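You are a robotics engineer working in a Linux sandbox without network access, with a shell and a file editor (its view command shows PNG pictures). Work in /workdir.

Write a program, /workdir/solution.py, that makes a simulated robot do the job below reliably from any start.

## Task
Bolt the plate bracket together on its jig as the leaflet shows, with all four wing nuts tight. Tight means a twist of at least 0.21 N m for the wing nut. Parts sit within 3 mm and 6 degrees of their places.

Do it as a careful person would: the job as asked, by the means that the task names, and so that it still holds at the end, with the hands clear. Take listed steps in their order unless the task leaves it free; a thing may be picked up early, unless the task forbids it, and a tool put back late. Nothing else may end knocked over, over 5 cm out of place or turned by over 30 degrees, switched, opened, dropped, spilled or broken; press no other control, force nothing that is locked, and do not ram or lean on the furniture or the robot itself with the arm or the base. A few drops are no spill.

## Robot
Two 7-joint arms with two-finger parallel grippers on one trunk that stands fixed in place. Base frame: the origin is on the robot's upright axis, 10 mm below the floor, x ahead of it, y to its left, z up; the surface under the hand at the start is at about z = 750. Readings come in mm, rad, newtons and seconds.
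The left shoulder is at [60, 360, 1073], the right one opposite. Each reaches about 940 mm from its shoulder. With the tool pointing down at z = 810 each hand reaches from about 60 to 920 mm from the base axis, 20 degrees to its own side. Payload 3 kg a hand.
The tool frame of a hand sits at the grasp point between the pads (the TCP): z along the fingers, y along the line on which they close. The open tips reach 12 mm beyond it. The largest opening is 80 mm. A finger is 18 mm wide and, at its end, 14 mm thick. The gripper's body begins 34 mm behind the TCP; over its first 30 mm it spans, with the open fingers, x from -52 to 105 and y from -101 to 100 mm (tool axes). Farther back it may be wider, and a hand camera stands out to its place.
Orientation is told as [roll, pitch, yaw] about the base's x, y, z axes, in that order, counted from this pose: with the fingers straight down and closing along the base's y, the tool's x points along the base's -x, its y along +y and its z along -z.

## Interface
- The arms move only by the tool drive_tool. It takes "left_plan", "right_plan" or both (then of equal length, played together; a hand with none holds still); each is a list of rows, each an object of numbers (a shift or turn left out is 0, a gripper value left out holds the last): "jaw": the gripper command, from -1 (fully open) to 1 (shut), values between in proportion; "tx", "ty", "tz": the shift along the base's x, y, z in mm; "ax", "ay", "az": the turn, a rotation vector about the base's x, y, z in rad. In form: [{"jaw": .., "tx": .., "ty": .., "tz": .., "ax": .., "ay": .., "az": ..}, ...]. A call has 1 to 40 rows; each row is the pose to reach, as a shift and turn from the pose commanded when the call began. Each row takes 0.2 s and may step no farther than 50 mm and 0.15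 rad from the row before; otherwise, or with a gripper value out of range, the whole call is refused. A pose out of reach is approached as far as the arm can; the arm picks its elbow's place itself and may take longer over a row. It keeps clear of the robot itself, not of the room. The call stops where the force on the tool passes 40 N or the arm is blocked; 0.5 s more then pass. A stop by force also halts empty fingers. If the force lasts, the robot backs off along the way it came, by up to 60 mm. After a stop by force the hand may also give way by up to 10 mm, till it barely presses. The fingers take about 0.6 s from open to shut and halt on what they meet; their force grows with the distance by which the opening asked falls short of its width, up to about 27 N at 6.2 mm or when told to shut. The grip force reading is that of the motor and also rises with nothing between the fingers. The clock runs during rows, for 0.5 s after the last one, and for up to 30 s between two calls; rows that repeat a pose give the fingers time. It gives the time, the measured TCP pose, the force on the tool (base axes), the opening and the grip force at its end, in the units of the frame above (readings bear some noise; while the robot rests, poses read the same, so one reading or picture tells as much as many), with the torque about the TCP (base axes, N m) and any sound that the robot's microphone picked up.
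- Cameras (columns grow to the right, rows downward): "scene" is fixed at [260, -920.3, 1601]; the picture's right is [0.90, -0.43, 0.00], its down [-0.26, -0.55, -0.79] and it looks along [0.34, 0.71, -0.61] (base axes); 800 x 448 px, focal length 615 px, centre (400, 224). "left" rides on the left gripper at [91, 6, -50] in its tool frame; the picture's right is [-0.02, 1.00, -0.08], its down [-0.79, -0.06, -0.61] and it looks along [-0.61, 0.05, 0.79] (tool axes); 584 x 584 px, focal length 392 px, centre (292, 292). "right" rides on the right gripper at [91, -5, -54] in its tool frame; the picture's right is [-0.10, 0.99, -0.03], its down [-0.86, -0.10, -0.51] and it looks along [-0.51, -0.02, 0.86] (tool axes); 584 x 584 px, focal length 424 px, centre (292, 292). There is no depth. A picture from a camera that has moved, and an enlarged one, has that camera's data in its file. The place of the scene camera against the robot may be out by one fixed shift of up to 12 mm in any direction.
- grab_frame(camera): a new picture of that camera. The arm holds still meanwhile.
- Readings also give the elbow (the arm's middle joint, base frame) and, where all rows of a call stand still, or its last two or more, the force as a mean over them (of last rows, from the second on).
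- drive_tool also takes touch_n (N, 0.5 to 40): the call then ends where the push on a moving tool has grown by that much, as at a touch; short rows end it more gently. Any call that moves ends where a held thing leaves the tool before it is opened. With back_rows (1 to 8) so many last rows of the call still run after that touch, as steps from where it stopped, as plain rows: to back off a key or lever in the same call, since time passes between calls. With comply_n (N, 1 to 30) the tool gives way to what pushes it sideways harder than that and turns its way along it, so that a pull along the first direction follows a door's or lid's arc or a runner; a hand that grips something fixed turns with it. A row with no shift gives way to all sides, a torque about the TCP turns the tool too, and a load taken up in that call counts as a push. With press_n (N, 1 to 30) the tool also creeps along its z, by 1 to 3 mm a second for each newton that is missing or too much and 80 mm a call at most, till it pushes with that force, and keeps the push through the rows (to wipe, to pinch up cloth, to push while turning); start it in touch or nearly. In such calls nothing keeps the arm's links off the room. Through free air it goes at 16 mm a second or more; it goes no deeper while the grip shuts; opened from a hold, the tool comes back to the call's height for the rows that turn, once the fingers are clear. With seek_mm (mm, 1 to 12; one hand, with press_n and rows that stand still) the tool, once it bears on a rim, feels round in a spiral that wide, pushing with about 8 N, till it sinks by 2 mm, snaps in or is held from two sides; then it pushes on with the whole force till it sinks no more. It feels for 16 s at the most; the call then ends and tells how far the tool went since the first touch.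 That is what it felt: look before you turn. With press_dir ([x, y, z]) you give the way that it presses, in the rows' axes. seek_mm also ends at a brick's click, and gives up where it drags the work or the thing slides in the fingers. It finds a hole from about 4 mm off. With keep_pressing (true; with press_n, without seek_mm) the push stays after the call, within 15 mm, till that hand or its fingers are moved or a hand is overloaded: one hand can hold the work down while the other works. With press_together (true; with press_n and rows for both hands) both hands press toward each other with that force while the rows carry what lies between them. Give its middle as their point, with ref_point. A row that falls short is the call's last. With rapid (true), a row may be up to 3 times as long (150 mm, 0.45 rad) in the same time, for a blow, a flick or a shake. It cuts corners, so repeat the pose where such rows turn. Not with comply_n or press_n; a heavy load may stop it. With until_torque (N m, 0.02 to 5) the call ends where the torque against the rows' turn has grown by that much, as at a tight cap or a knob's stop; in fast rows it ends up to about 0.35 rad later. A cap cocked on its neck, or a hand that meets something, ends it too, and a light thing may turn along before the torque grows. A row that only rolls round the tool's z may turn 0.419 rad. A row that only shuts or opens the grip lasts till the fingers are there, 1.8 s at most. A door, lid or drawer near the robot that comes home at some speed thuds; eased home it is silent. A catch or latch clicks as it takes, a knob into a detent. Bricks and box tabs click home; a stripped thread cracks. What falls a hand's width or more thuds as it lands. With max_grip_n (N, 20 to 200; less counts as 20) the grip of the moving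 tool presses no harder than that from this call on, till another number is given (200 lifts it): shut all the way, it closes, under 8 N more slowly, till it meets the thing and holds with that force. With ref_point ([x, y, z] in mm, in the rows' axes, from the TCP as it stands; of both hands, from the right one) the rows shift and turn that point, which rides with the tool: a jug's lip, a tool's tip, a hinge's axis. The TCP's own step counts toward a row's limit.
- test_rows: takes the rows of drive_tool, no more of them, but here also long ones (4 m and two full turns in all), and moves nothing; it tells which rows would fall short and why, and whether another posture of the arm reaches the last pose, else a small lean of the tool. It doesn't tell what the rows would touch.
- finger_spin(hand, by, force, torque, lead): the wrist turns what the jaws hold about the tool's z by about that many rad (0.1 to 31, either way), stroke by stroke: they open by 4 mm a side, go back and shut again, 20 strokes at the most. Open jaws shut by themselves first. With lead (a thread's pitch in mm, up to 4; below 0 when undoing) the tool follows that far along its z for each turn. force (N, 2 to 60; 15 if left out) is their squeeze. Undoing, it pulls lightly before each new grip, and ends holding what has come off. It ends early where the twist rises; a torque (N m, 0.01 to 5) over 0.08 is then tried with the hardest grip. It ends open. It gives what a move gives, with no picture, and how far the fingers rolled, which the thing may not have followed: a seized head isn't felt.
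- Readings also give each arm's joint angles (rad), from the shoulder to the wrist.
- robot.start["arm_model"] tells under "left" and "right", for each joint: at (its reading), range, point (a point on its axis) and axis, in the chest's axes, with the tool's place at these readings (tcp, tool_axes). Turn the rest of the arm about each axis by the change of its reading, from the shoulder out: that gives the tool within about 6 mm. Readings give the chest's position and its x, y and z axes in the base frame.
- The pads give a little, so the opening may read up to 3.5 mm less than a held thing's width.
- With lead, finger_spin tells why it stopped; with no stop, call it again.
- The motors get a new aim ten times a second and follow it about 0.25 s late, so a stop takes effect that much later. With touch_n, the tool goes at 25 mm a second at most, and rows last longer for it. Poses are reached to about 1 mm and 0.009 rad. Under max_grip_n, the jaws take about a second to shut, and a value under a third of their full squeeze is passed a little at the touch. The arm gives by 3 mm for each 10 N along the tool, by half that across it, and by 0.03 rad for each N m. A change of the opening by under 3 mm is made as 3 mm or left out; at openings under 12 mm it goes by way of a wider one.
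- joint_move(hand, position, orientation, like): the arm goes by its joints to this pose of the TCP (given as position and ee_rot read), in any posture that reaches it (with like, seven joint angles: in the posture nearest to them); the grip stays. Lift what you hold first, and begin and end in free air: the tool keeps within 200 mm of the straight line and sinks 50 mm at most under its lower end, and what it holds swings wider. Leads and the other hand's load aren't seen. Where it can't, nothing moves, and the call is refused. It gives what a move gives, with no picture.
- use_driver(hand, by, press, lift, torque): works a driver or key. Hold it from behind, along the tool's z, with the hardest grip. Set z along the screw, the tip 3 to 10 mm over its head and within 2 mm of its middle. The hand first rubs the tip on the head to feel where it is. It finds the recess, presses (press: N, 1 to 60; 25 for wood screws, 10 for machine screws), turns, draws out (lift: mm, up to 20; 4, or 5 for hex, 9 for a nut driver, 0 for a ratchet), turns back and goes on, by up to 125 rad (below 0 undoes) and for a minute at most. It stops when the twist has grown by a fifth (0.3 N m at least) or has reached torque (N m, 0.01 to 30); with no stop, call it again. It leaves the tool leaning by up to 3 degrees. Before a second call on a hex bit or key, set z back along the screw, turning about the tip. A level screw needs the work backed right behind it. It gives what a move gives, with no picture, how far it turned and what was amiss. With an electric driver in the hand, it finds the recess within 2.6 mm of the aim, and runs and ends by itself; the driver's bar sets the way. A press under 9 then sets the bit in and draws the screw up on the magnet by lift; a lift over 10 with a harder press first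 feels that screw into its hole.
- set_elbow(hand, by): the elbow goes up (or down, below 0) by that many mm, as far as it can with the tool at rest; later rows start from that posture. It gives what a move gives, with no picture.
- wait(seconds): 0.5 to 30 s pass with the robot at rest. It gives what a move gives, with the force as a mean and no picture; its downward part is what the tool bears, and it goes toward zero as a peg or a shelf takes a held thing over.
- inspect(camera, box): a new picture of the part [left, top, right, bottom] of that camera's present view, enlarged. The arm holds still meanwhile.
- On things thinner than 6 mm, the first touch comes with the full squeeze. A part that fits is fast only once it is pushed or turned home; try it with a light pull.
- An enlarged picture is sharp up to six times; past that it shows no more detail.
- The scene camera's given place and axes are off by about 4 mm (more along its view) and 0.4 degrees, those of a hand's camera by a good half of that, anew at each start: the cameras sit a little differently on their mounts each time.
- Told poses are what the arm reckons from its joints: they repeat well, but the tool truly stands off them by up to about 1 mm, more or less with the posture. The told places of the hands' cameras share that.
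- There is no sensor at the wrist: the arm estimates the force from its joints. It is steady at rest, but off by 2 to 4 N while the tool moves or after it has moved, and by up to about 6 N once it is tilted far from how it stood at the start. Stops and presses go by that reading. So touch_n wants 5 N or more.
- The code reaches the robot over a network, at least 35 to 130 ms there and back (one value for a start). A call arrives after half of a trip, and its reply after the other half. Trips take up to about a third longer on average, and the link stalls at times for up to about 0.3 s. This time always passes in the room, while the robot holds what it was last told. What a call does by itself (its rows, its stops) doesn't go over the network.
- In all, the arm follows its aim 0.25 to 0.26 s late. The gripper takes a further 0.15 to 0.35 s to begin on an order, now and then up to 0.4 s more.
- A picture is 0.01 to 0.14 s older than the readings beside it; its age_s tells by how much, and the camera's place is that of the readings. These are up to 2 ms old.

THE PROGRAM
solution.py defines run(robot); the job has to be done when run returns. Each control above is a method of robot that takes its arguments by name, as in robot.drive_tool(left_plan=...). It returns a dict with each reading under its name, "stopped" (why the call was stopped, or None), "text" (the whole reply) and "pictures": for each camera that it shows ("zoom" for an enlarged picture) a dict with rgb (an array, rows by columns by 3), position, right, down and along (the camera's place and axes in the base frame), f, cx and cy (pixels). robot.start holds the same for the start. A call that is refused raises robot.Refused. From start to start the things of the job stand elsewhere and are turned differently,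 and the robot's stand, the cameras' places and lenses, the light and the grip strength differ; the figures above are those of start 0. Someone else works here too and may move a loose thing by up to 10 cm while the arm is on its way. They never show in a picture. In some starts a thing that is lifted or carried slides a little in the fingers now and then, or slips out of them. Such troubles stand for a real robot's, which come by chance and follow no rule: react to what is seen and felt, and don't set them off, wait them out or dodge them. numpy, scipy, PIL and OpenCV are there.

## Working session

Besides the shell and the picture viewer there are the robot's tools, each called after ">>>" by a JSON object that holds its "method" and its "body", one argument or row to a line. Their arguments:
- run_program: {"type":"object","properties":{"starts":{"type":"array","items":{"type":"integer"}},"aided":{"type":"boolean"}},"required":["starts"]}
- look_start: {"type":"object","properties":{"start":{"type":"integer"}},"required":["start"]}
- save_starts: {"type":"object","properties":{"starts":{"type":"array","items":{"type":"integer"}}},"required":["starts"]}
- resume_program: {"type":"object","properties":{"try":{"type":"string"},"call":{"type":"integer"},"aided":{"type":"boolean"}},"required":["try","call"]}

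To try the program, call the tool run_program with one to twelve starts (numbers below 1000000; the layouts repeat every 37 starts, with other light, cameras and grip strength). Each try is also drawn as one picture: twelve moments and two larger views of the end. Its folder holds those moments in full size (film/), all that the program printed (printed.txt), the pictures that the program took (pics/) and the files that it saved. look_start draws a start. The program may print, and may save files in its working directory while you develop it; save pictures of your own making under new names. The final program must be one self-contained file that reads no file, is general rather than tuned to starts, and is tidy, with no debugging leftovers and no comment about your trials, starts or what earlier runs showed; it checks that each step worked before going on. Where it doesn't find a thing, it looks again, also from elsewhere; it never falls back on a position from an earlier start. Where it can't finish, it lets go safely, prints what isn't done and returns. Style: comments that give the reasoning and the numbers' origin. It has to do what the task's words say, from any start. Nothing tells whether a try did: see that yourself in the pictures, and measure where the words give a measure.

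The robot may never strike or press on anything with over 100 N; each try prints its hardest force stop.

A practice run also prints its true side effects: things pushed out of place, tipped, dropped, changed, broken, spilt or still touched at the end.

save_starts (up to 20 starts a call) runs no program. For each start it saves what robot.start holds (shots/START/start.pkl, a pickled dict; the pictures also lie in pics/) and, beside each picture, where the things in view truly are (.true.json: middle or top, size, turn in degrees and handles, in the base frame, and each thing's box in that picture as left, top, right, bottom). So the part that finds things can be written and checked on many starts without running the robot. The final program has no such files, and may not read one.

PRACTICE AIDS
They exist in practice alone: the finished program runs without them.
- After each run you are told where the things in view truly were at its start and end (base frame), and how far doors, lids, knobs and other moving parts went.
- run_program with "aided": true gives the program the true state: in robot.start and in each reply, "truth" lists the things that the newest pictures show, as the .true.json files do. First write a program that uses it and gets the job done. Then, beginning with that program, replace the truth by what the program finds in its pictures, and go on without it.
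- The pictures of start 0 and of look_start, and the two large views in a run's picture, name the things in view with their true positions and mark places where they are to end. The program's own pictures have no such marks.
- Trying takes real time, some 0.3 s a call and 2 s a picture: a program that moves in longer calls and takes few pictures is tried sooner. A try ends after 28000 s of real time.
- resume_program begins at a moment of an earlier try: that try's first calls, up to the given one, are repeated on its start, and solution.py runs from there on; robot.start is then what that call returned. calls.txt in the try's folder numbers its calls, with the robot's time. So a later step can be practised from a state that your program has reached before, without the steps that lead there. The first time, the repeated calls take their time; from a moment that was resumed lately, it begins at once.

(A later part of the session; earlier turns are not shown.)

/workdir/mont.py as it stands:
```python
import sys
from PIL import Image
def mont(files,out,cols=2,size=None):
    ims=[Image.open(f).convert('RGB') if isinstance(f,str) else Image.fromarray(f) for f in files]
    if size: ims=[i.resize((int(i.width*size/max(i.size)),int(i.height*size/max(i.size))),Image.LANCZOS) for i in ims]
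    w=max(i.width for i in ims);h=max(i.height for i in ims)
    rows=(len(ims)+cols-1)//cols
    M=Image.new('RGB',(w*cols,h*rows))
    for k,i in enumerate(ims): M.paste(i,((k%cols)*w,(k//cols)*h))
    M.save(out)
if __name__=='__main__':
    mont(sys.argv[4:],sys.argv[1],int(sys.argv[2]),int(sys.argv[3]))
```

```bash
cd /workdir && cat build.sh src/zdebug.py 2>/dev/null || cat zdebug.py; cat extra.py src/extra.py 2>/dev/null; cat dev.py ed.py lg tr; ls; ls tries 2>/dev/null | tail -30
```

```text
#!/bin/bash
# build.sh [final | TRY CALL] ; extra.py is appended to development builds
cd /workdir
if [ "$1" = final ]; then cat src/[a-y]_*.py > solution.py; else
cat src/[a-y]_*.py zdebug.py extra.py > solution.py
if [ -n "$1" ]; then python3 - $1 $2 >> solution.py <<'P'
import sys,pickle,zlib,base64
s=pickle.load(open(f'/workdir/runs/{sys.argv[1]}/states.pkl','rb'))[0][int(sys.argv[2])];s['call']=int(sys.argv[2])
print('D.state=%r'%base64.b64encode(zlib.compress(pickle.dumps(s))))
P
fi; fi
python3 -c "import solution" && wc -l solution.py


# ---- development aids (not part of the final program) ----
import pickle, time, traceback, builtins, base64, zlib
np.set_printoptions(suppress=True, linewidth=220, precision=2)
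class D: job=None; depth=0; n=0; calls=0; t0=time.time(); sim=0; log=None; last=None; views=[]; stop=None; state=None
def log(*a):
    if D.log is None: D.log=open('log.txt','w')
    builtins.print('%4d %6.1f'%(D.calls,D.sim),'  '*D.depth,*a,file=D.log,flush=True)
def print(*a):
    log('!!',*a);builtins.print('[%d]'%D.calls,*a)
def bd(p):
    q=inverse(D.job.bench.board)@p
    return '%s t%.1f y%.1f'%(q[:3,3],tilt(q)/DEG,heading(q[:,0])/DEG)
def tl(arm,p):
    l,r=arm.attitude(p);return '%s %s lean%.0f roll%.0f'%(arm.side[0].upper(),apply(inverse(D.job.bench.board),p[:3,3]),np.linalg.norm(l)/DEG,r/DEG)
def dbg(v,items,name=''):
    im=v.rgb.copy()
    for sh,pose in items:
        P,s,o=v.edge_offsets(sh,pose,0.3)
        for p,k in zip(v.project(P),o):
            cv2.circle(im,(int((p[0]-.5)*16),int((p[1]-.5)*16)),28,(0,255,0) if abs(k)<max(.22,.9*v.pixel_size(pose[:3,3])) else (255,0,0),-1,cv2.LINE_AA,4)
    cv2.putText(im,f'{v.call} {name}',(5,28),0,1,(255,0,255),2);cv2.imwrite(f'd{v.call:04d}.jpg',im[...,::-1])
class Spy:
    def __init__(s,r): s.r=r;s.start=r.start;s.Refused=r.Refused
    def __getattr__(s,n):
        def f(**k):
            D.calls+=1;r=getattr(s.r,n)(**k);D.sim=r.get('time_s',D.sim)
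            opts={a:b for a,b in k.items() if not a.endswith('_plan')}
            if n not in ('inspect','grab_frame') and (set(opts)-{'touch_n'} or r['stopped'] or 'sound' in r['text']):
                side=k.get('hand') or ('left' if 'left_plan' in k else 'right')
                log('.',n,opts,'F',r.get(side+'_wrist_force'),'T',r.get(side+'_torque'),'w',r.get(side+'_width'),'at',apply(inverse(D.job.bench.board),r.get(side+'_position',[0,0,0])),[l[:110] for l in r['text'].split('\n') if not l.startswith(('left_','right_','chest','time_s')) and 'joints allow' not in l] or '')
            return r
        return f
def spy(cls,name,after=None,before=None):
    f=getattr(cls,name)
    def g(*a,**k):
        if before: log(name,before(*a,**k))
        D.depth+=1;t=time.process_time()
        try: r=f(*a,**k)
        finally: D.depth-=1
        if after:
            s=after(r,*a,**k)
            if s is not None: log(name,'->',s,'(%.1fs)'%(time.process_time()-t))
        return r
    setattr(cls,name,g)
_fit=fit
def fit(views,shape,guess,doubt,reach=2.0):
    r=_fit(views,shape,guess,doubt,reach)
    for v in views:
        if hasattr(v,'fits') and (len(views)>1 or r[1]>v.fits.get(id(shape),(0,0,-1))[2]): v.fits[id(shape)]=(shape,v.base@inverse(v.pose)@r[0],r[1])
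    return r
def flush(keep=0):
    while len(D.views)>keep:
        v=D.views.pop(0);F=sorted(v.fits.values(),key=lambda e:-e[2]);v.screens=v.screens[:2]
        dbg(v,[e[:2] for k,e in enumerate(F) if k==0 or e[2]>.5],' '.join('%.2f'%e[2] for e in F))
        POSES[v.call]=(v.focal,v.centre,v.pose,[p for s,p in v.screens],[e[1] for e in F])
POSES={}
def _look(v,*a):
    v.call=D.calls;v.fits={};v.base=v.pose;D.views.append(v);flush(5)
def sup(): return [round(float(e[2]),2) for e in D.views[-1].fits.values()]
def mv(m): return 'none' if m.grip is None else '%s %s at %s cost %.2f grip %.2f %s'%(m.use,m.part.kind.name,bd(m.part.pose),m.cost,m.grip.cost,tl(m.grip.arm,m.grip.tool))
def _hold(s,arm,*a): D.hold=arm.hold;return 'w %.1f'%arm.width
spy(Arm,'look',_look)
spy(Arm,'settle_at',lambda r,a,p,*v:'%s %s'%(a.error(p)[:3],a.error(p)[3:]/DEG))
spy(Bench,'identify',lambda r,b,v,p,k:'%s %s %s'%(apply(inverse(b.board),p),r and r.kind.name+' '+bd(r.pose),sup()))
spy(Bench,'identify_sheet',lambda r,*a:r and '%s %s %.2f'%(r.kind.name,bd(r.pose),r.support))
spy(Planner,'move',lambda r,*a:mv(r))
spy(Lookout,'measure',lambda r,s,arm,*a,**k:'%s %s %s'%(arm.side,None if r is None else bd(r),sup()))
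spy(Lookout,'calibrate',lambda r,s,arm,*a:'%s %s %s'%(r,arm.correction[:3,3],rotvec(arm.correction)*1000))
spy(Lookout,'survey',lambda r,s,*a:[k.name for k in s.bench.missing(SHEETS+SMALL_PARTS)],lambda *a:'')
spy(Fitter,'pick',lambda r,s,p,g:'w %.1f hold %s'%(g.arm.width,g.arm.hold[:3,3]),lambda s,p,g:'')
spy(Fitter,'check_hold',lambda r,s,arm,*a:'%s %s %s'%(apply(arm.hold,arm.load.shape.middle)-apply(D.hold,arm.load.shape.middle),rotvec(arm.hold@inverse(D.hold))/DEG,sup()),_hold)
spy(Fitter,'lower',lambda r,s,arm,p,*a:'%.2f %s'%(r,tl(arm,p)))
spy(Fitter,'line_up',lambda r,s,pl,arm:'part at %s %s'%(bd(arm.pose@arm.hold),sup()))
spy(Fitter,'fit',lambda r,*a:'%s %s'%([bd(e[1]) for e in D.views[-1].fits.values()],sup()))
spy(Fitter,'stroke',lambda r,s,arm,nut,*a:'%s seen %s %s now %s'%(r,[bd(e[1]) for e in D.views[-1].fits.values()],sup(),bd(nut.pose)))
spy(Fitter,'note_fitted',lambda r,s,p,seat:'%s %d real %.0f'%(p.kind.name,len(s.bench.fitted),time.time()-D.t0))
_drive=Arm.drive
def drive(arm,poses,*a,**k):
    s=arm.aim;r=_drive(arm,poses,*a,**k);e=arm.error(poses[-1]);B=inverse(D.job.bench.board)
    if not hasattr(D,'trace'): D.trace=open('trace.txt','w')
    builtins.print(D.calls,'%.1f'%D.sim,arm.side[0],'at',apply(B,arm.pose[:3,3]).round(1),'r%.0f'%(arm.attitude(arm.pose)[1]/DEG),'step',(poses[-1]-s)[:3,3].round(1),'err',e[:3].round(1),(e[3:]/DEG).round(1),'F',arm.force,arm.torque[2],'w',arm.width,'q',arm.joints.round(1),'STOP' if r else '',file=D.trace,flush=True)
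    return r
Arm.drive=drive
KINDS={k.name:k for k in SHEETS+SMALL_PARTS}
def snapshot(j):
    b=j.bench;P=lambda L:[(p.kind.name,p.pose,p.support,(p.staged,p.seat)) for p in L]
    return dict(board=b.board,leaflet=b.fixtures[1][1],loose=P(b.loose),fitted=P(b.fitted),arms=[(a.correction,a.stations,a.aim,a.mount,a in j.out) for a in j.arms])
def restore(j,s):
    j.bench=Bench(s['board'],s['leaflet'])
    for key in ('loose','fitted'):
        for n,pose,su,st in s[key]:
            p=Part(KINDS[n],pose,su);p.staged,p.seat=st if isinstance(st,tuple) else (st,list(_steps())[len(j.bench.fitted)][1] if key=='fitted' else None);getattr(j.bench,key).append(p)
    j.out=set();j.last_seen=s['board'][:3,3]
    for a,e in zip(j.arms,s['arms']):
        a.correction,a.stations,a.aim,a.mount,o=e
        a.easy_posture=[0.2,-0.1,0.1,2.2,0,1,0.3]
        if o: j.out.add(a)
STATES={}
def _choose(j,kind=NUT,seat=np.eye(4)):
    STATES[D.calls]=snapshot(j)
    if D.stop and D.stop(j,kind,seat): raise SystemExit
    return '%s %s'%(kind.name,seat[1:3,3])
spy(Job,'choose',None,_choose)
spy(Job,'tighten',None,_choose)
spy(Job,'check_stack',None,lambda *a:'')
spy(Job,'__init__',lambda r,j,*a:setattr(D,'job',j))
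_run=run;_steps=steps
def run(robot):
    global steps
    if D.state:
        s=pickle.loads(zlib.decompress(base64.b64decode(D.state)));D.calls=s['call']
        Fitter.find_bench=lambda j:restore(j,s)
    try: _run(Spy(robot))
    except SystemExit: pass
    except Exception: print(traceback.format_exc()[-330:])
    flush();pickle.dump((STATES,POSES),open('states.pkl','wb'))
    print('fitted',len(D.job.bench.fitted),'real %.0f'%(time.time()-D.t0))
D.stop=lambda j,k,s: D.sim>3600
from scipy.spatial import cKDTree
import glob,pickle,sys,json,time
exec(''.join(open(f).read() for f in sorted(glob.glob('/workdir/src/[a-y]_*.py'))))
from mont import mont
np.set_printoptions(suppress=True,linewidth=200,precision=3)
def draw(v,items,im=None):
    im=v.rgb.copy() if im is None else im
    for sh,pose in items:
        P,s,o=v.edge_offsets(sh,pose,0.3)
        for p,k in zip(v.project(P),o):
            cv2.circle(im,(int((p[0]-.5)*16),int((p[1]-.5)*16)),20,(0,255,0) if abs(k)<max(.22,.9*v.pixel_size(pose[:3,3])) else (255,0,0),-1,cv2.LINE_AA,4)
    return im
def plan_view(v,c,half,s=15,grid=5,frame=np.eye(4)):
    g=(np.arange(2*half*s)+.5)/s-half
    X,Y=np.meshgrid(g,-g)
    im=sample(v.rgb,v.project(apply(shift(c)@frame,np.stack([X,Y,0*X],-1))))
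    ov=im.copy()
    if grid:
      for k in range(-(half//grid)*grid,half+1,grid):
        i=int((k+half)*s);cv2.line(ov,(i,0),(i,9999),(255,0,0));cv2.line(ov,(0,i),(9999,i),(255,0,0))
      im=cv2.addWeighted(im,.7,ov,.3,0)
      for k in range(-(half//grid)*grid,half+1,grid):
        i=int((k+half)*s);cv2.putText(im,str(k),(i,10),0,.35,(255,255,0));cv2.putText(im,str(-k),(0,i),0,.35,(255,255,0))
    return im
def fitdims(views,make,x,pose,doubt,its=4,reach=0.5):
    x=np.array(x,float)
    pose,s=fit(views,make(x),pose,doubt,2.0)
    for it in range(its):
        sh=make(x);pose,s=fit(views,sh,pose,doubt,0.8)
        A=[];B=[]
        alts=[make(x+0.002*e) for e in np.eye(len(x))]
        for v in views:
            P,S,O=edge_equations(v,sh,pose,reach)
            Pl=apply(inverse(pose),P)
            cols=[np.sum(((al.points[cKDTree(al.points).query(Pl)[1]]-Pl)@pose[:3,:3].T).clip(-.004,.004)*S,1)/0.002 for al in alts]
            A.append(np.c_[S,np.cross(P-pose[:3,3],S),np.array(cols).T]);B.append(O)
        A=np.vstack(A);B=np.concatenate(B)
        d=np.linalg.solve(A.T@A+np.diag(1/np.r_[doubt,np.ones(len(x))]**2),A.T@B)
        x+=d[6:];pose=shift(d[:3])@about(pose[:3,3],turn(d[3:6]))@pose
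    return x,pose,s
def mkview(t):
    v=View.__new__(View);v.rgb,v.focal,v.centre,v.pose,f=t;v.screens=[(FINGER,p) for p in f];return v
def load(n,run='010'):
    B,VS=pickle.load(open(f'runs/{run}_start{n}/V.pkl','rb'));return B,{k:mkview(t) for k,t in VS.items()}
import os
KINDS={k.name:k for k in SHEETS+SMALL_PARTS}
class Run:
    def __init__(s,name):
        s.dir=glob.glob(f'/workdir/runs/{name}')[0];s.S,s.P=pickle.load(open(s.dir+'/states.pkl','rb'))
        s.files=sorted(glob.glob(s.dir+'/pics/*zoom*.png')+glob.glob(s.dir+'/pics/*zoom*.jpg'),key=lambda f:int(os.path.basename(f).split('_')[0]));s.calls=sorted(s.P)
    def view(s,c):
        f,ce,p,fi,_=s.P[c]
        return mkview((cv2.imread(s.files[s.calls.index(c)])[...,::-1].copy(),f,ce,p,fi))
    def bench(s,c):
        st=s.S[max(k for k in s.S if k<=c) if c>=min(s.S) else min(s.S)];b=Bench(st['board'],st['leaflet'])
        for key in ('loose','fitted'):
            for n,pose,su,sg in st[key]:
                p=Part(KINDS[n],pose,su);p.staged=sg[0] if isinstance(sg,tuple) else sg;getattr(b,key).append(p)
        s.B=b;return b
    def bd(s,p):
        q=inverse(s.B.board)@p
        return '%s t%.1f y%.1f'%(q[:3,3].round(1),tilt(q)/DEG,heading(q[:,2] if tilt(q)>1 else q[:,0])/DEG)
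def arms(n=0):
    class R: start=pickle.load(open(f'/workdir/shots/{n}/start.pkl','rb'))
    A=[Arm(R,'left'),Arm(R,'right')]
    for a in A: a.stations=dict.fromkeys(STATIONS)
    return A
def rep(f,*pairs):
    f='/workdir/'+(f if '.' in f else 'src/'+f+'.py');s=open(f).read()
    for a,b in zip(pairs[::2],pairs[1::2]):
        assert s.count(a)==1,(s.count(a),a)
        s=s.replace(a,b)
    open(f,'w').write(s)
def cut(f,a,b,new):
    """replace from a up to (not including) b"""
    f='/workdir/'+(f if '.' in f else 'src/'+f+'.py');s=open(f).read()
    assert s.count(a)==1,(s.count(a),a)
    i=s.index(a);j=s.index(b,i+1) if b else len(s)
    open(f,'w').write(s[:i]+new+s[j:])
#!/bin/bash
# lg RUN START FROM TO [grep -v pattern]
awk -v a=$3 -v b=$4 '$1>=a&&$1<=b' /workdir/runs/$1_start$2/log.txt | grep -v "settle_at\|joint_move\|check_hold w\| pick $\|${5:-XXXX}" | sed -E 's/np.float64//g; s/ \([0-9.]+s\)$//; s/^ *([0-9]+) +[0-9.]+ /\1 /; s/ +/ /g; s/\[ /[/g; s/(\.[0-9])[0-9]+ /\1 /g; s/; the commanded pose.*//; s/drive_tool //' | cut -c1-${W:-170}
#!/bin/bash
awk -v a=$3 -v b=$4 '$1>=a&&$1<=b' /workdir/runs/$1_start$2/trace.txt | sed -E "s/step \[[^]]*\] //; ${Q:-s/ q \[.*\]//;} s/ +/ /g; s/\[ /[/g"
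build.sh
dev.py
e1.py
e2.py
e3.py
e4.py
e5.py
e6.py
e7.py
e8.py
ed.py
extra.py
lg
lib0.py
m1.py
mont.py
ortho.py
pics
runs
shots
solution.py
src
start0
t1.py
t2.py
t3.py
t4.py
t5.py
t6.py
t7.py
t8.py
tmp
tr
x0.py
x1.py
zdebug.py
```

```bash
cd /workdir && ./tr 025 38 132 150; grep -n "seek" runs/025_start*/log.txt | cut -c1-420; sed -n 136,142p runs/025_start38/calls.txt | cut -c1-300
```

```text
132 250.5 l at [-201.5 -323. 37.1] r-43 err [-0.1 -0.7 -0.1] [0. -0.2 -0.1] F [1.7 -2.6 0.8] 0.03 w 4.6 
133 252.5 l at [-201.8 -323.3 116. ] r-43 err [0.1 -0.4 0. ] [0. -0.2 -0.1] F [-0.3 -2.1 0.7] -0.09 w 4.6 
134 255.5 l at [0.6 -30. 116.2] r-130 err [-0. 0.3 -0.1] [-0. -0.1 0. ] F [1.9 -2.9 1.5] -0.11 w 4.6 
135 257.0 l at [0.9 -30. 72.9] r-130 err [-0.2 0.3 -0.2] [-0. -0.1 0.1] F [0.8 -2. 1.1] -0.04 w 4.6 
137 258.5 l at [0.9 -30. 61.6] r-130 err [0.2 0.3 -0.5] [-0.3 -0.2 0. ] F [1. -1.9 1.8] -0.04 w 4.6 
138 259.7 l at [1.3 -30.1 57.4] r-130 err [-0.2 0.4 -4.1] [-0.3 -0.2 -0. ] F [-2.5 0. 6.3] 0.06 w 4.6 
139 276.5 l at [1.9 -27.8 53.8] r-131 err [-0.9 -1.8 -0.5] [0.6 0.6 1.3] F [-2.1 -9. 6.8] 0.02 w 4.6 
140 278.6 l at [1.8 -28. 53.8] r-131 err [0.1 0.2 0. ] [0. 0. 0.] F [-0.4 -3.2 1.2] 0.0 w 15.6 
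141 280.2 l at [2.4 -23.6 88.6] r-131 err [-0.6 -4.2 2.7] [-0.4 0.1 -1. ] F [-0.4 -1.8 0.5] -0.23 w 15.6 
143 286.4 l at [-123.8 -360.1 137.4] r-147 err [-0.7 -4.3 2.8] [-0.4 -0. -1.5] F [0.6 -2.6 1.3] -0.11 w 69.9 
145 290.7 l at [-66.4 -314.8 137.4] r-63 err [-0.9 -3.9 2.8] [-0.1 -0.5 -1.3] F [0.2 -2.3 0.9] 0.04 w 69.9 
147 295.3 l at [-77.4 -369.2 89. ] r-1 err [-1.2 -4.3 2.8] [0.3 -0.2 -1.2] F [0.5 -3.8 1.1] 0.2 w 13.7 
149 296.7 l at [-77.8 -369.4 47.5] r-1 err [-0.8 -4.1 3.5] [0.3 -0.3 -1.2] F [2.4 -2. 1.9] 0.06 w 13.7 
150 298.1 l at [-77.7 -369.5 33.5] r-1 err [-0.9 -4. 3.5] [0.3 -0.3 -1.2] F [0.8 -0.8 1.2] 0.16 w 13.7 
runs/025_start38/log.txt:69: 139  276.5    . drive_tool {'press_n': 6, 'seek_mm': 2.5} F [-2.1, -9.0, 6.8] T [0.3, -0.09, 0.02] w 4.6 at [  1.92 -27.83  53.84] ['the left tool went since the first touch: [0.9, 2.2, -3.6]']
runs/025_start40/log.txt:83: 148  276.8    . drive_tool {'press_n': 6, 'seek_mm': 2.5} F [0.7, 0.1, 0.2] T [-0.09, -0.17, 0.02] w 5.1 at [-1.58 32.41 55.16] ['the left tool went since the first touch: [-0.4, 2.2, -2.2]', 'stopped in row 3 (left hand): it sank and bears again, or is held from two sides; the commanded pose is now th']
runs/025_start41/log.txt:113: 220  400.0    . drive_tool {'press_n': 6, 'seek_mm': 2.5} F [-0.4, 0.4, -0.1] T [-0.19, 0.05, -0.08] w 4.5 at [-0.84 31.65 53.94] ['the left tool went since the first touch: [0.5, 1.5, -2.4]', 'stopped in row 3 (left hand): it sank and bears again, or is held from two sides; the commanded pose is now th']
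runs/025_start48/log.txt:271: 374  685.4    . drive_tool {'press_n': 6, 'seek_mm': 2.5} F [0.0, -1.4, 6.8] T [-0.1, -0.03, 0.1] w 16.6 at [-1.77 30.51 61.48] ['the left tool went since the first touch: [-3.9, -0.3, -3.7]']
runs/025_start50/log.txt:83: 182  353.5    . drive_tool {'press_n': 6, 'seek_mm': 2.5} F [3.8, 1.3, -0.6] T [-0.16, 0.09, 0.07] w 4.9 at [ -3.09 -31.14  54.54] ['the left tool went since the first touch: [-2.3, -1.1, -0.7]', 'stopped in row 3 (left hand): it sank and bears again, or is held from two sides; the commanded pose is now th']
136 257.1 s inspect
137 258.5 s drive_tool
138 259.7 s drive_tool
139 276.5 s drive_tool
140 278.6 s drive_tool
141 280.2 s drive_tool
142 280.3 s inspect
```

```bash
cd /workdir && grep -h "stopped in row" runs/02[2-5]_start*/log.txt | grep -v "touch\|torque" | sed -E 's/ +/ /g' | cut -c1-250 | head -40; grep -c . runs/025_start*/printed.txt
```

```text
1008 1702.7 . drive_tool {} F [0.1, 1.5, -0.2] T [-0.04, -0.02, -0.16] w 9.7 at [ 0.02 -29.81 72.38] ['stopped in row 2 (left hand): the held thing left the tool; the commanded pose is now the measured one']
1044 1790.4 . drive_tool {} F [0.3, 1.4, 0.6] T [-0.21, 0.08, -0.04] w 14.0 at [ 0.36 29.99 72.36] ['stopped in row 1 (left hand): the held thing left the tool; the commanded pose is now the measured one']
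1047 1793.9 . drive_tool {} F [0.0, 1.1, -1.3] T [-0.09, 0.08, -0.01] w 13.0 at [ 0.76 30.29 72.26] ['stopped in row 2 (left hand): the held thing left the tool; the commanded pose is now the measured one']
1096 1894.8 . drive_tool {} F [0.9, 1.4, -0.4] T [-0.18, 0.04, -0.19] w 11.2 at [ -0.52 -90.52 72. ] ['stopped in row 2 (left hand): the held thing left the tool; the commanded pose is now the measured one']
1139 1981.5 . drive_tool {} F [-0.4, 0.6, -0.1] T [0.03, -0.06, -0.21] w 10.1 at [ 1.3 90. 73.24] ['stopped in row 2 (left hand): the held thing left the tool; the commanded pose is now the measured one']
1155 1843.3 . drive_tool {} F [1.7, 0.2, 0.6] T [-0.14, 0.23, -0.16] w 10.4 at [ -0.79 -29.62 73.58] ['stopped in row 2 (left hand): the held thing left the tool; the commanded pose is now the measured one']
1241 1951.6 . drive_tool {} F [-0.5, 1.6, -0.1] T [-0.25, -0.05, 0.0] w 11.2 at [-0.04 29.69 72.96] ['stopped in row 3 (left hand): the held thing left the tool; the commanded pose is now the measured one']
1298 2018.7 . drive_tool {} F [-0.6, 2.1, 0.6] T [-0.16, -0.07, -0.13] w 9.7 at [ 0.56 30.29 72.16] ['stopped in row 2 (left hand): the held thing left the tool; the commanded pose is now the measured one']
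1434 2175.8 . drive_tool {} F [1.7, 2.3, 0.2] T [-0.29, 0.16, -0.08] w 13.3 at [ -0.18 -31.02 72.38] ['stopped in row 3 (left hand): the held thing left the tool; the commanded pose is now the measured one']
 269 488.6 . drive_tool {} F [1.2, -0.3, 0.5] T [-0.11, 0.19, -0.05] w 0.0 at [ 11.33 -256. 94.3 ] ['stopped in row 4 (right hand): the held thing left the tool; the commanded pose is now the measured one']
 269 488.6 !! Trying again: the right arm was stopped on its way: stopped in row 4 (right hand): the held thing left the tool; the commanded pose is now the measured one.
 448 854.0 . drive_tool {} F [-1.2, -0.2, 0.4] T [0.11, -0.13, -0.2] w 0.0 at [-0.4 30.54 89.98] ['stopped in row 6 (left hand): the held thing left the tool; the commanded pose is now the measured one']
 448 854.0 !! Trying again: the left arm was stopped on its way: stopped in row 6 (left hand): the held thing left the tool; the commanded pose is now the measured one.
 315 589.5 . drive_tool {} F [-0.5, -1.6, 0.1] T [0.18, -0.08, -0.02] w 0.0 at [-188.16 -233.48 97.92] ['stopped in row 7 (left hand): the held thing left the tool; the commanded pose is now the measured one']
 315 589.5 !! Trying again: the left arm was stopped on its way up: stopped in row 7 (left hand): the held thing left the tool; the commanded pose is now the measured one.
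 298 536.3 . drive_tool {} F [0.6, -0.1, -0.1] T [0.07, 0.17, -0.12] w 0.0 at [ 0. 0.95 91.16] ['stopped in row 16 (left hand): the held thing left the tool; the commanded pose is now the measured one']
 298 536.3 !! Trying again: the left arm was stopped on its way: stopped in row 16 (left hand): the held thing left the tool; the commanded pose is now the measured one.
 143 256.5 . drive_tool {} F [1.9, 0.1, 0.9] T [-0.13, 0.24, 0.07] w 0.0 at [ 0.03 -30.81 73.34] ['stopped in row 4 (left hand): the held thing left the tool; the commanded pose is now the measured one']
 143 256.5 !! Trying again: the left arm was stopped over the socket: stopped in row 4 (left hand): the held thing left the tool; the commanded pose is now the measured one.
 318 611.8 . drive_tool {} F [-0.3, -1.1, -1.6] T [-0.12, 0.07, -0.11] w 0.0 at [ 81.92 -309.71 94.09] ['stopped in row 1 (right hand): the held thing left the tool; the commanded pose is now the measured one']
 318 611.8 !! Trying again: the right arm was stopped on its way: stopped in row 1 (right hand): the held thing left the tool; the commanded pose is now the measured one.
 316 656.6 . drive_tool {} F [0.1, 3.0, 3.5] T [-0.29, -0.02, -0.05] w 0.0 at [-24.59 185.95 91.4 ] ['stopped in row 8 (left hand): the held thing left the tool; the commanded pose is now the measured one']
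 316 656.6 !! Trying again: the left arm was stopped on its way: stopped in row 8 (left hand): the held thing left the tool; the commanded pose is now the measured one.
 416 866.6 . drive_tool {} F [-1.5, -1.7, 0.1] T [0.07, -0.21, -0.11] w 0.0 at [ -68.83 -259.52 91.85] ['stopped in row 4 (right hand): the held thing left the tool; the commanded pose is now the measured one']
 416 866.6 !! Trying again: the right arm was stopped on its way: stopped in row 4 (right hand): the held thing left the tool; the commanded pose is now the measured one.
 158 283.2 . drive_tool {} F [-0.4, -0.1, 3.7] T [0.02, -0.15, -0.16] w 0.0 at [-160.59 -219.66 51.51] ['stopped in row 4 (right hand): the held thing left the tool; the commanded pose is now the measured one']
 158 283.2 !! Trying again: the right arm was stopped on its way down: stopped in row 4 (right hand): the held thing left the tool; the commanded pose is now the measured one.
 426 786.3 . drive_tool {} F [0.5, -1.5, 0.9] T [-0.06, 0.03, -0.25] w 0.0 at [-157.25 -158.43 99.82] ['stopped in row 10 (right hand): the held thing left the tool; the commanded pose is now the measured one']
 426 786.3 !! Trying again: the right arm was stopped on its way: stopped in row 10 (right hand): the held thing left the tool; the commanded pose is now the measured one.
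 462 873.1 . drive_tool {} F [0.4, 0.0, 0.3] T [-0.21, 0.07, -0.09] w 0.0 at [-185.23 -180.62 95.1 ] ['stopped in row 7 (left hand): the held thing left the tool; the commanded pose is now the measured one']
 462 873.1 !! Trying again: the left arm was stopped on its way up: stopped in row 7 (left hand): the held thing left the tool; the commanded pose is now the measured one.
runs/025_start37/printed.txt:24
runs/025_start38/printed.txt:22
runs/025_start39/printed.txt:18
runs/025_start40/printed.txt:17
runs/025_start41/printed.txt:6
runs/025_start42/printed.txt:19
runs/025_start43/printed.txt:2
runs/025_start44/printed.txt:21
runs/025_start45/printed.txt:22
runs/025_start47/printed.txt:22
runs/025_start48/printed.txt:21
runs/025_start50/printed.txt:3
```

```bash
cd /workdir && W=150 ./lg 025 41 140 175; W=150 ./lg 025 50 60 175 | tail -40; cat t7.py; python3 mont.py tmp/a.png 4 400 runs/025_start41/d0151.jpg runs/025_start41/d0156.jpg runs/025_start41/d0146.jpg runs/025_start41/d0150.jpg
```

```text
141 pick -> w 4.5 hold [0.1 -0.0 37.39]
143 . {} F [1.9, 0.1, 0.9] T [-0.13, 0.24, 0.07] w 0.0 at [0.0 -30.8 73.34] ['stopped in row 4 (left hand): the held thing left the tool
143 !! Trying again: the left arm was stopped over the socket: stopped in row 4 (left hand): the held thing left the tool
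144 check_stack 
148 measure -> left [-0.4 -88.7 18.58] t0.3 y2.0 [0.79]
148 survey 
151 identify -> [-26.1 -39.3 7.98] None [0.38, 0.3, 0.24, 0.27]
156 identify -> [-40.2 -48.0 7.97] None [0.55, 0.23, 0.27, 0.28]
163 identify -> [-211.1 0.8 7.83] None [0.55, 0.69, 0.5, 0.37]
164 identify -> [-211.4 13.1 7.83] None [0.51, 0.68, 0.49, 0.39]
165 identify -> [-211.0 -34.3 7.83] None [0.44, 0.76, 0.43, 0.5]
166 identify -> [-211.1 -16.2 7.83] None [0.4, 0.58, 0.41, 0.36]
167 identify -> [-211.4 26.2 7.83] bolt [-210.9 14.2 0.16] t2.0 y-8.7 [0.56, 0.64, 0.48, 0.51]
175 measure -> left None [0.21]
90 identify -> [132.7 -309.8 8.12] None [0.53, 0.52, 0.36, 0.41]
91 identify -> [83.0 -137.8 8.07] bolt [81.5 -132.9 0.23] t0.4 y19.2 [0.91, 0.5, 0.2, 0.34]
95 measure -> right [81.4 -133.1 -0.29] t0.1 y18.9 [0.91]
98 identify -> [93.7 -52.4 8.07] wing nut [92.6 -60.7 6.93] t90.8 y135.8 [0.24, 0.35, 0.37, 0.93]
101 identify -> [-210.4 -12.8 7.87] None [0.54, 0.74, 0.43, 0.42]
102 identify -> [-209.6 34.7 7.86] None [0.56, 0.66, 0.34, 0.44]
103 identify -> [-211.1 8.0 7.86] None [0.5, 0.53, 0.45, 0.42]
104 identify -> [-210.5 -41.5 7.87] bolt [-223.7 -37.7 -13.84] t65.2 y144.9 [0.58, 0.73, 0.41, 0.29]
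112 measure -> right None [0.41]
115 identify -> [146.1 -103.4 8.11] spacer [153.1 -87.5 5.06] t89.4 y-115.0 [0.5, 0.62, 0.21, 0.52]
119 measure -> right None [0.54]
125 identify -> [-213.4 48.3 7.86] bolt [-223.5 20.8 4.37] t92.1 y-174.4 [0.56, 0.72, 0.43, 0.45]
126 identify -> [-210.0 -30.3 7.87] bolt [-224.0 -31.6 6.39] t97.8 y-164.4 [0.82, 0.0, 0.76, 0.65]
134 measure -> left None [0.44]
137 identify -> [144.6 105.1 8.08] None [0.42, 0.56, 0.15, 0.43]
141 identify -> [-84.6 -357.0 7.99] washer [-86.6 -344.4 10.29] t0.4 y1.1 [0.21, 0.67, 0.98, 0.36]
147 identify -> [-134.4 90.6 7.9 ] bolt [-154.9 64.1 5.56] t94.6 y146.0 [0.84, 0.63, 0.25, 0.7]
147 survey -> []
147 choose bolt [-90. 17.8]
147 move -> fit bolt at [34.7 -146.5 0.01] t0.1 y21.9 cost 0.0 grip 0.0 L [34.6 -146.5 37.01] lean0 roll-60
147 move -> fit bolt at [81.4 -133.1 0.01] t0.1 y18.9 cost 0.0 grip 0.0 L [81.3 -133.1 37.01] lean0 roll-63
147 move -> none
147 move -> stand up bolt at [-224.0 -31.6 8.1 ] t97.8 y-164.4 cost 2.6 grip 0.1 L [-223.3 -5.1 13.83] lean24 roll-62
151 measure -> left [82.1 -133.4 0.15] t0.3 y18.7 [0.89]
151 move -> fit bolt at [82.1 -133.4 0.03] t0.3 y18.7 cost 0.0 grip 0.0 L [82.0 -133.3 37.03] lean0 roll-18
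155 lower -> -0.4 L [82.0 -133.3 37.03] lean0 roll-18
157 pick -> w 4.6 hold [-0.0 -0.0 36.69]
160 check_hold -> [0.0 -0.0 0.38] [0.0 -0.0 -0.19] [0.77]
161 line_up -> part at [-1.4 -89.9 23.99] t0.0 y0.2 [0.77, 0.89]
162 lower -> 1.7 L [-1.5 -90.2 53.01] lean0 roll-37
165 note_fitted -> bolt 1 real 434
165 fit -> ['[-1.4 -90.0 17.48] t0.3 y0.1'] [0.82]
165 choose bolt [-30. 17.8]
165 move -> fit bolt at [34.7 -146.5 0.01] t0.1 y21.9 cost 0.0 grip 0.0 L [34.6 -146.5 37.01] lean0 roll-60
165 move -> none
165 move -> stand up bolt at [-224.0 -31.6 8.1 ] t97.8 y-164.4 cost 2.5 grip 0.1 L [-223.3 -5.1 13.83] lean24 roll-62
169 measure -> left [35.1 -147.0 -0.14] t0.3 y21.9 [0.89]
169 move -> fit bolt at [35.1 -147.0 0.02] t0.3 y21.9 cost 0.0 grip 0.0 L [35.0 -146.9 37.02] lean0 roll-60
173 lower -> 0.4 L [35.0 -146.9 37.02] lean0 roll-60
175 pick -> w 4.6 hold [-0.5 0.1 37.46]
exec(open('/workdir/dev.py').read())
r=Run('011_start3');b=r.bench(225);A=arms(3)
p=[p for p in b.loose if p.kind is BOLT][0]
for k in range(2):
    t=time.time();m=Planner(b,A,p,shift(0,90,17.8)).move(A);print(m.use,m.cost,m.grip and (m.grip.width,r.bd(m.grip.tool)),time.time()-t)
    b.loose=[q for q in b.loose if q.kind is not NUT]
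```

```bash
cd /workdir && python3 mont.py tmp/a.png 3 500 runs/025_start41/d0151.jpg runs/025_start41/d0156.jpg runs/025_start50/d0115.jpg runs/025_start50/d0126.jpg runs/025_start50/d0147.jpg runs/025_start50/d0090.jpg; grep -n "identify" runs/025_start50/log.txt | sed -E 's/ +/ /g' | awk '$1+0<40' | cut -c1-170
```

```text
7: 35 63.6 identify_sheet -> liner [-45.45 199.68 13.96] t5.7 y83.2 0.94 (1.5s)
8: 35 63.6 identify_sheet -> plate [-35.84 308.7 13.65] t0.8 y108.8 0.85 (1.5s)
9: 35 63.6 identify_sheet -> liner [-105.39 205.73 18.25] t2.2 y83.4 0.58 (5.5s)
10: 37 75.0 identify_sheet -> plate [-134.76 0.4 13.6 ] t1.2 y0.1 0.97 (1.6s)
17: 62 119.6 identify -> [-178.65 -363.59 7.93] wing nut [-181.49 -366.55 6.25] t90.0 y152.1 [0.27, 0.5, 0.29, 0.9] (0.7s)
18: 63 119.6 identify -> [ 113.77 -377.62 8.12] spacer [ 102.32 -374.95 0.65] t0.2 y4.0 [0.25, 0.97, 0.76, 0.3] (1.1s)
19: 64 119.6 identify -> [-139.81 -400.46 7.96] wing nut [-134.94 -397.81 -3.25] t86.8 y-104.3 [0.3, 0.46, 0.28, 0.82] (1.1s)
20: 65 119.6 identify -> [ -77.21 -175.33 7.97] washer [ -87.24 -172.44 11.88] t0.2 y-3.3 [0.25, 0.67, 0.99, 0.3] (1.6s)
21: 68 127.5 identify -> [-237.99 -275.48 7.88] spacer [-235.6 -270.38 -8.69] t0.3 y4.7 [0.36, 0.96, 0.78, 0.4] (1.2s)
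22: 69 127.5 identify -> [-215.3 -345.75 7.91] spacer [-218.87 -349.94 0.29] t0.0 y4.4 [0.28, 0.94, 0.65, 0.26] (1.1s)
23: 72 133.1 identify -> [ 114.93 -298.5 8.11] None [0.46, 0.63, 0.46, 0.35] (4.0s)
24: 73 133.1 identify -> [ 137.09 -321.07 8.13] None [0.64, 0.6, 0.41, 0.41] (4.3s)
25: 76 144.5 identify -> [-151.58 -193.57 7.93] spacer [-150.24 -192.65 0.3 ] t0.3 y-0.2 [0.19, 0.95, 0.82, 0.3] (0.7s)
26: 77 144.5 identify -> [-199.64 -169.18 7.89] wing nut [-207.53 -168.63 6.46] t89.7 y123.2 [0.3, 0.29, 0.19, 0.92] (0.7s)
27: 78 144.5 identify -> [ -55.09 -160.24 7.98] None [0.92, 0.49, 0.2, 0.39] (0.9s)
28: 79 144.5 identify -> [ 33.78 -149.26 8.04] bolt [ 34.24 -148.77 4.64] t0.5 y21.6 [0.87, 0.49, 0.38, 0.55] (3.8s)
29: 80 144.5 identify -> [ -63.71 -140.35 7.98] None [0.92, 0.43, 0.27, 0.35] (1.2s)
30: 81 144.5 identify -> [-108.94 -102.39 7.94] None [0.43, 0.18, 0.13, 0.19] (2.6s)
32: 90 168.4 identify -> [ 132.75 -309.88 8.12] None [0.53, 0.52, 0.36, 0.41] (1.4s)
33: 91 168.4 identify -> [ 83.06 -137.88 8.07] bolt [ 81.51 -132.91 0.23] t0.4 y19.2 [0.91, 0.5, 0.2, 0.34] (1.2s)
35: 98 181.4 identify -> [ 93.73 -52.42 8.07] wing nut [ 92.67 -60.73 6.93] t90.8 y135.8 [0.24, 0.35, 0.37, 0.93] (1.2s)
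36: 101 185.0 identify -> [-210.49 -12.8 7.87] None [0.54, 0.74, 0.43, 0.42] (2.7s)
37: 102 185.0 identify -> [-209.65 34.78 7.86] None [0.56, 0.66, 0.34, 0.44] (1.9s)
38: 103 185.0 identify -> [-211.18 8.01 7.86] None [0.5, 0.53, 0.45, 0.42] (3.8s)
39: 104 185.0 identify -> [-210.55 -41.58 7.87] bolt [-223.7 -37.77 -13.84] t65.2 y144.9 [0.58, 0.73, 0.41, 0.29] (2.0s)
```

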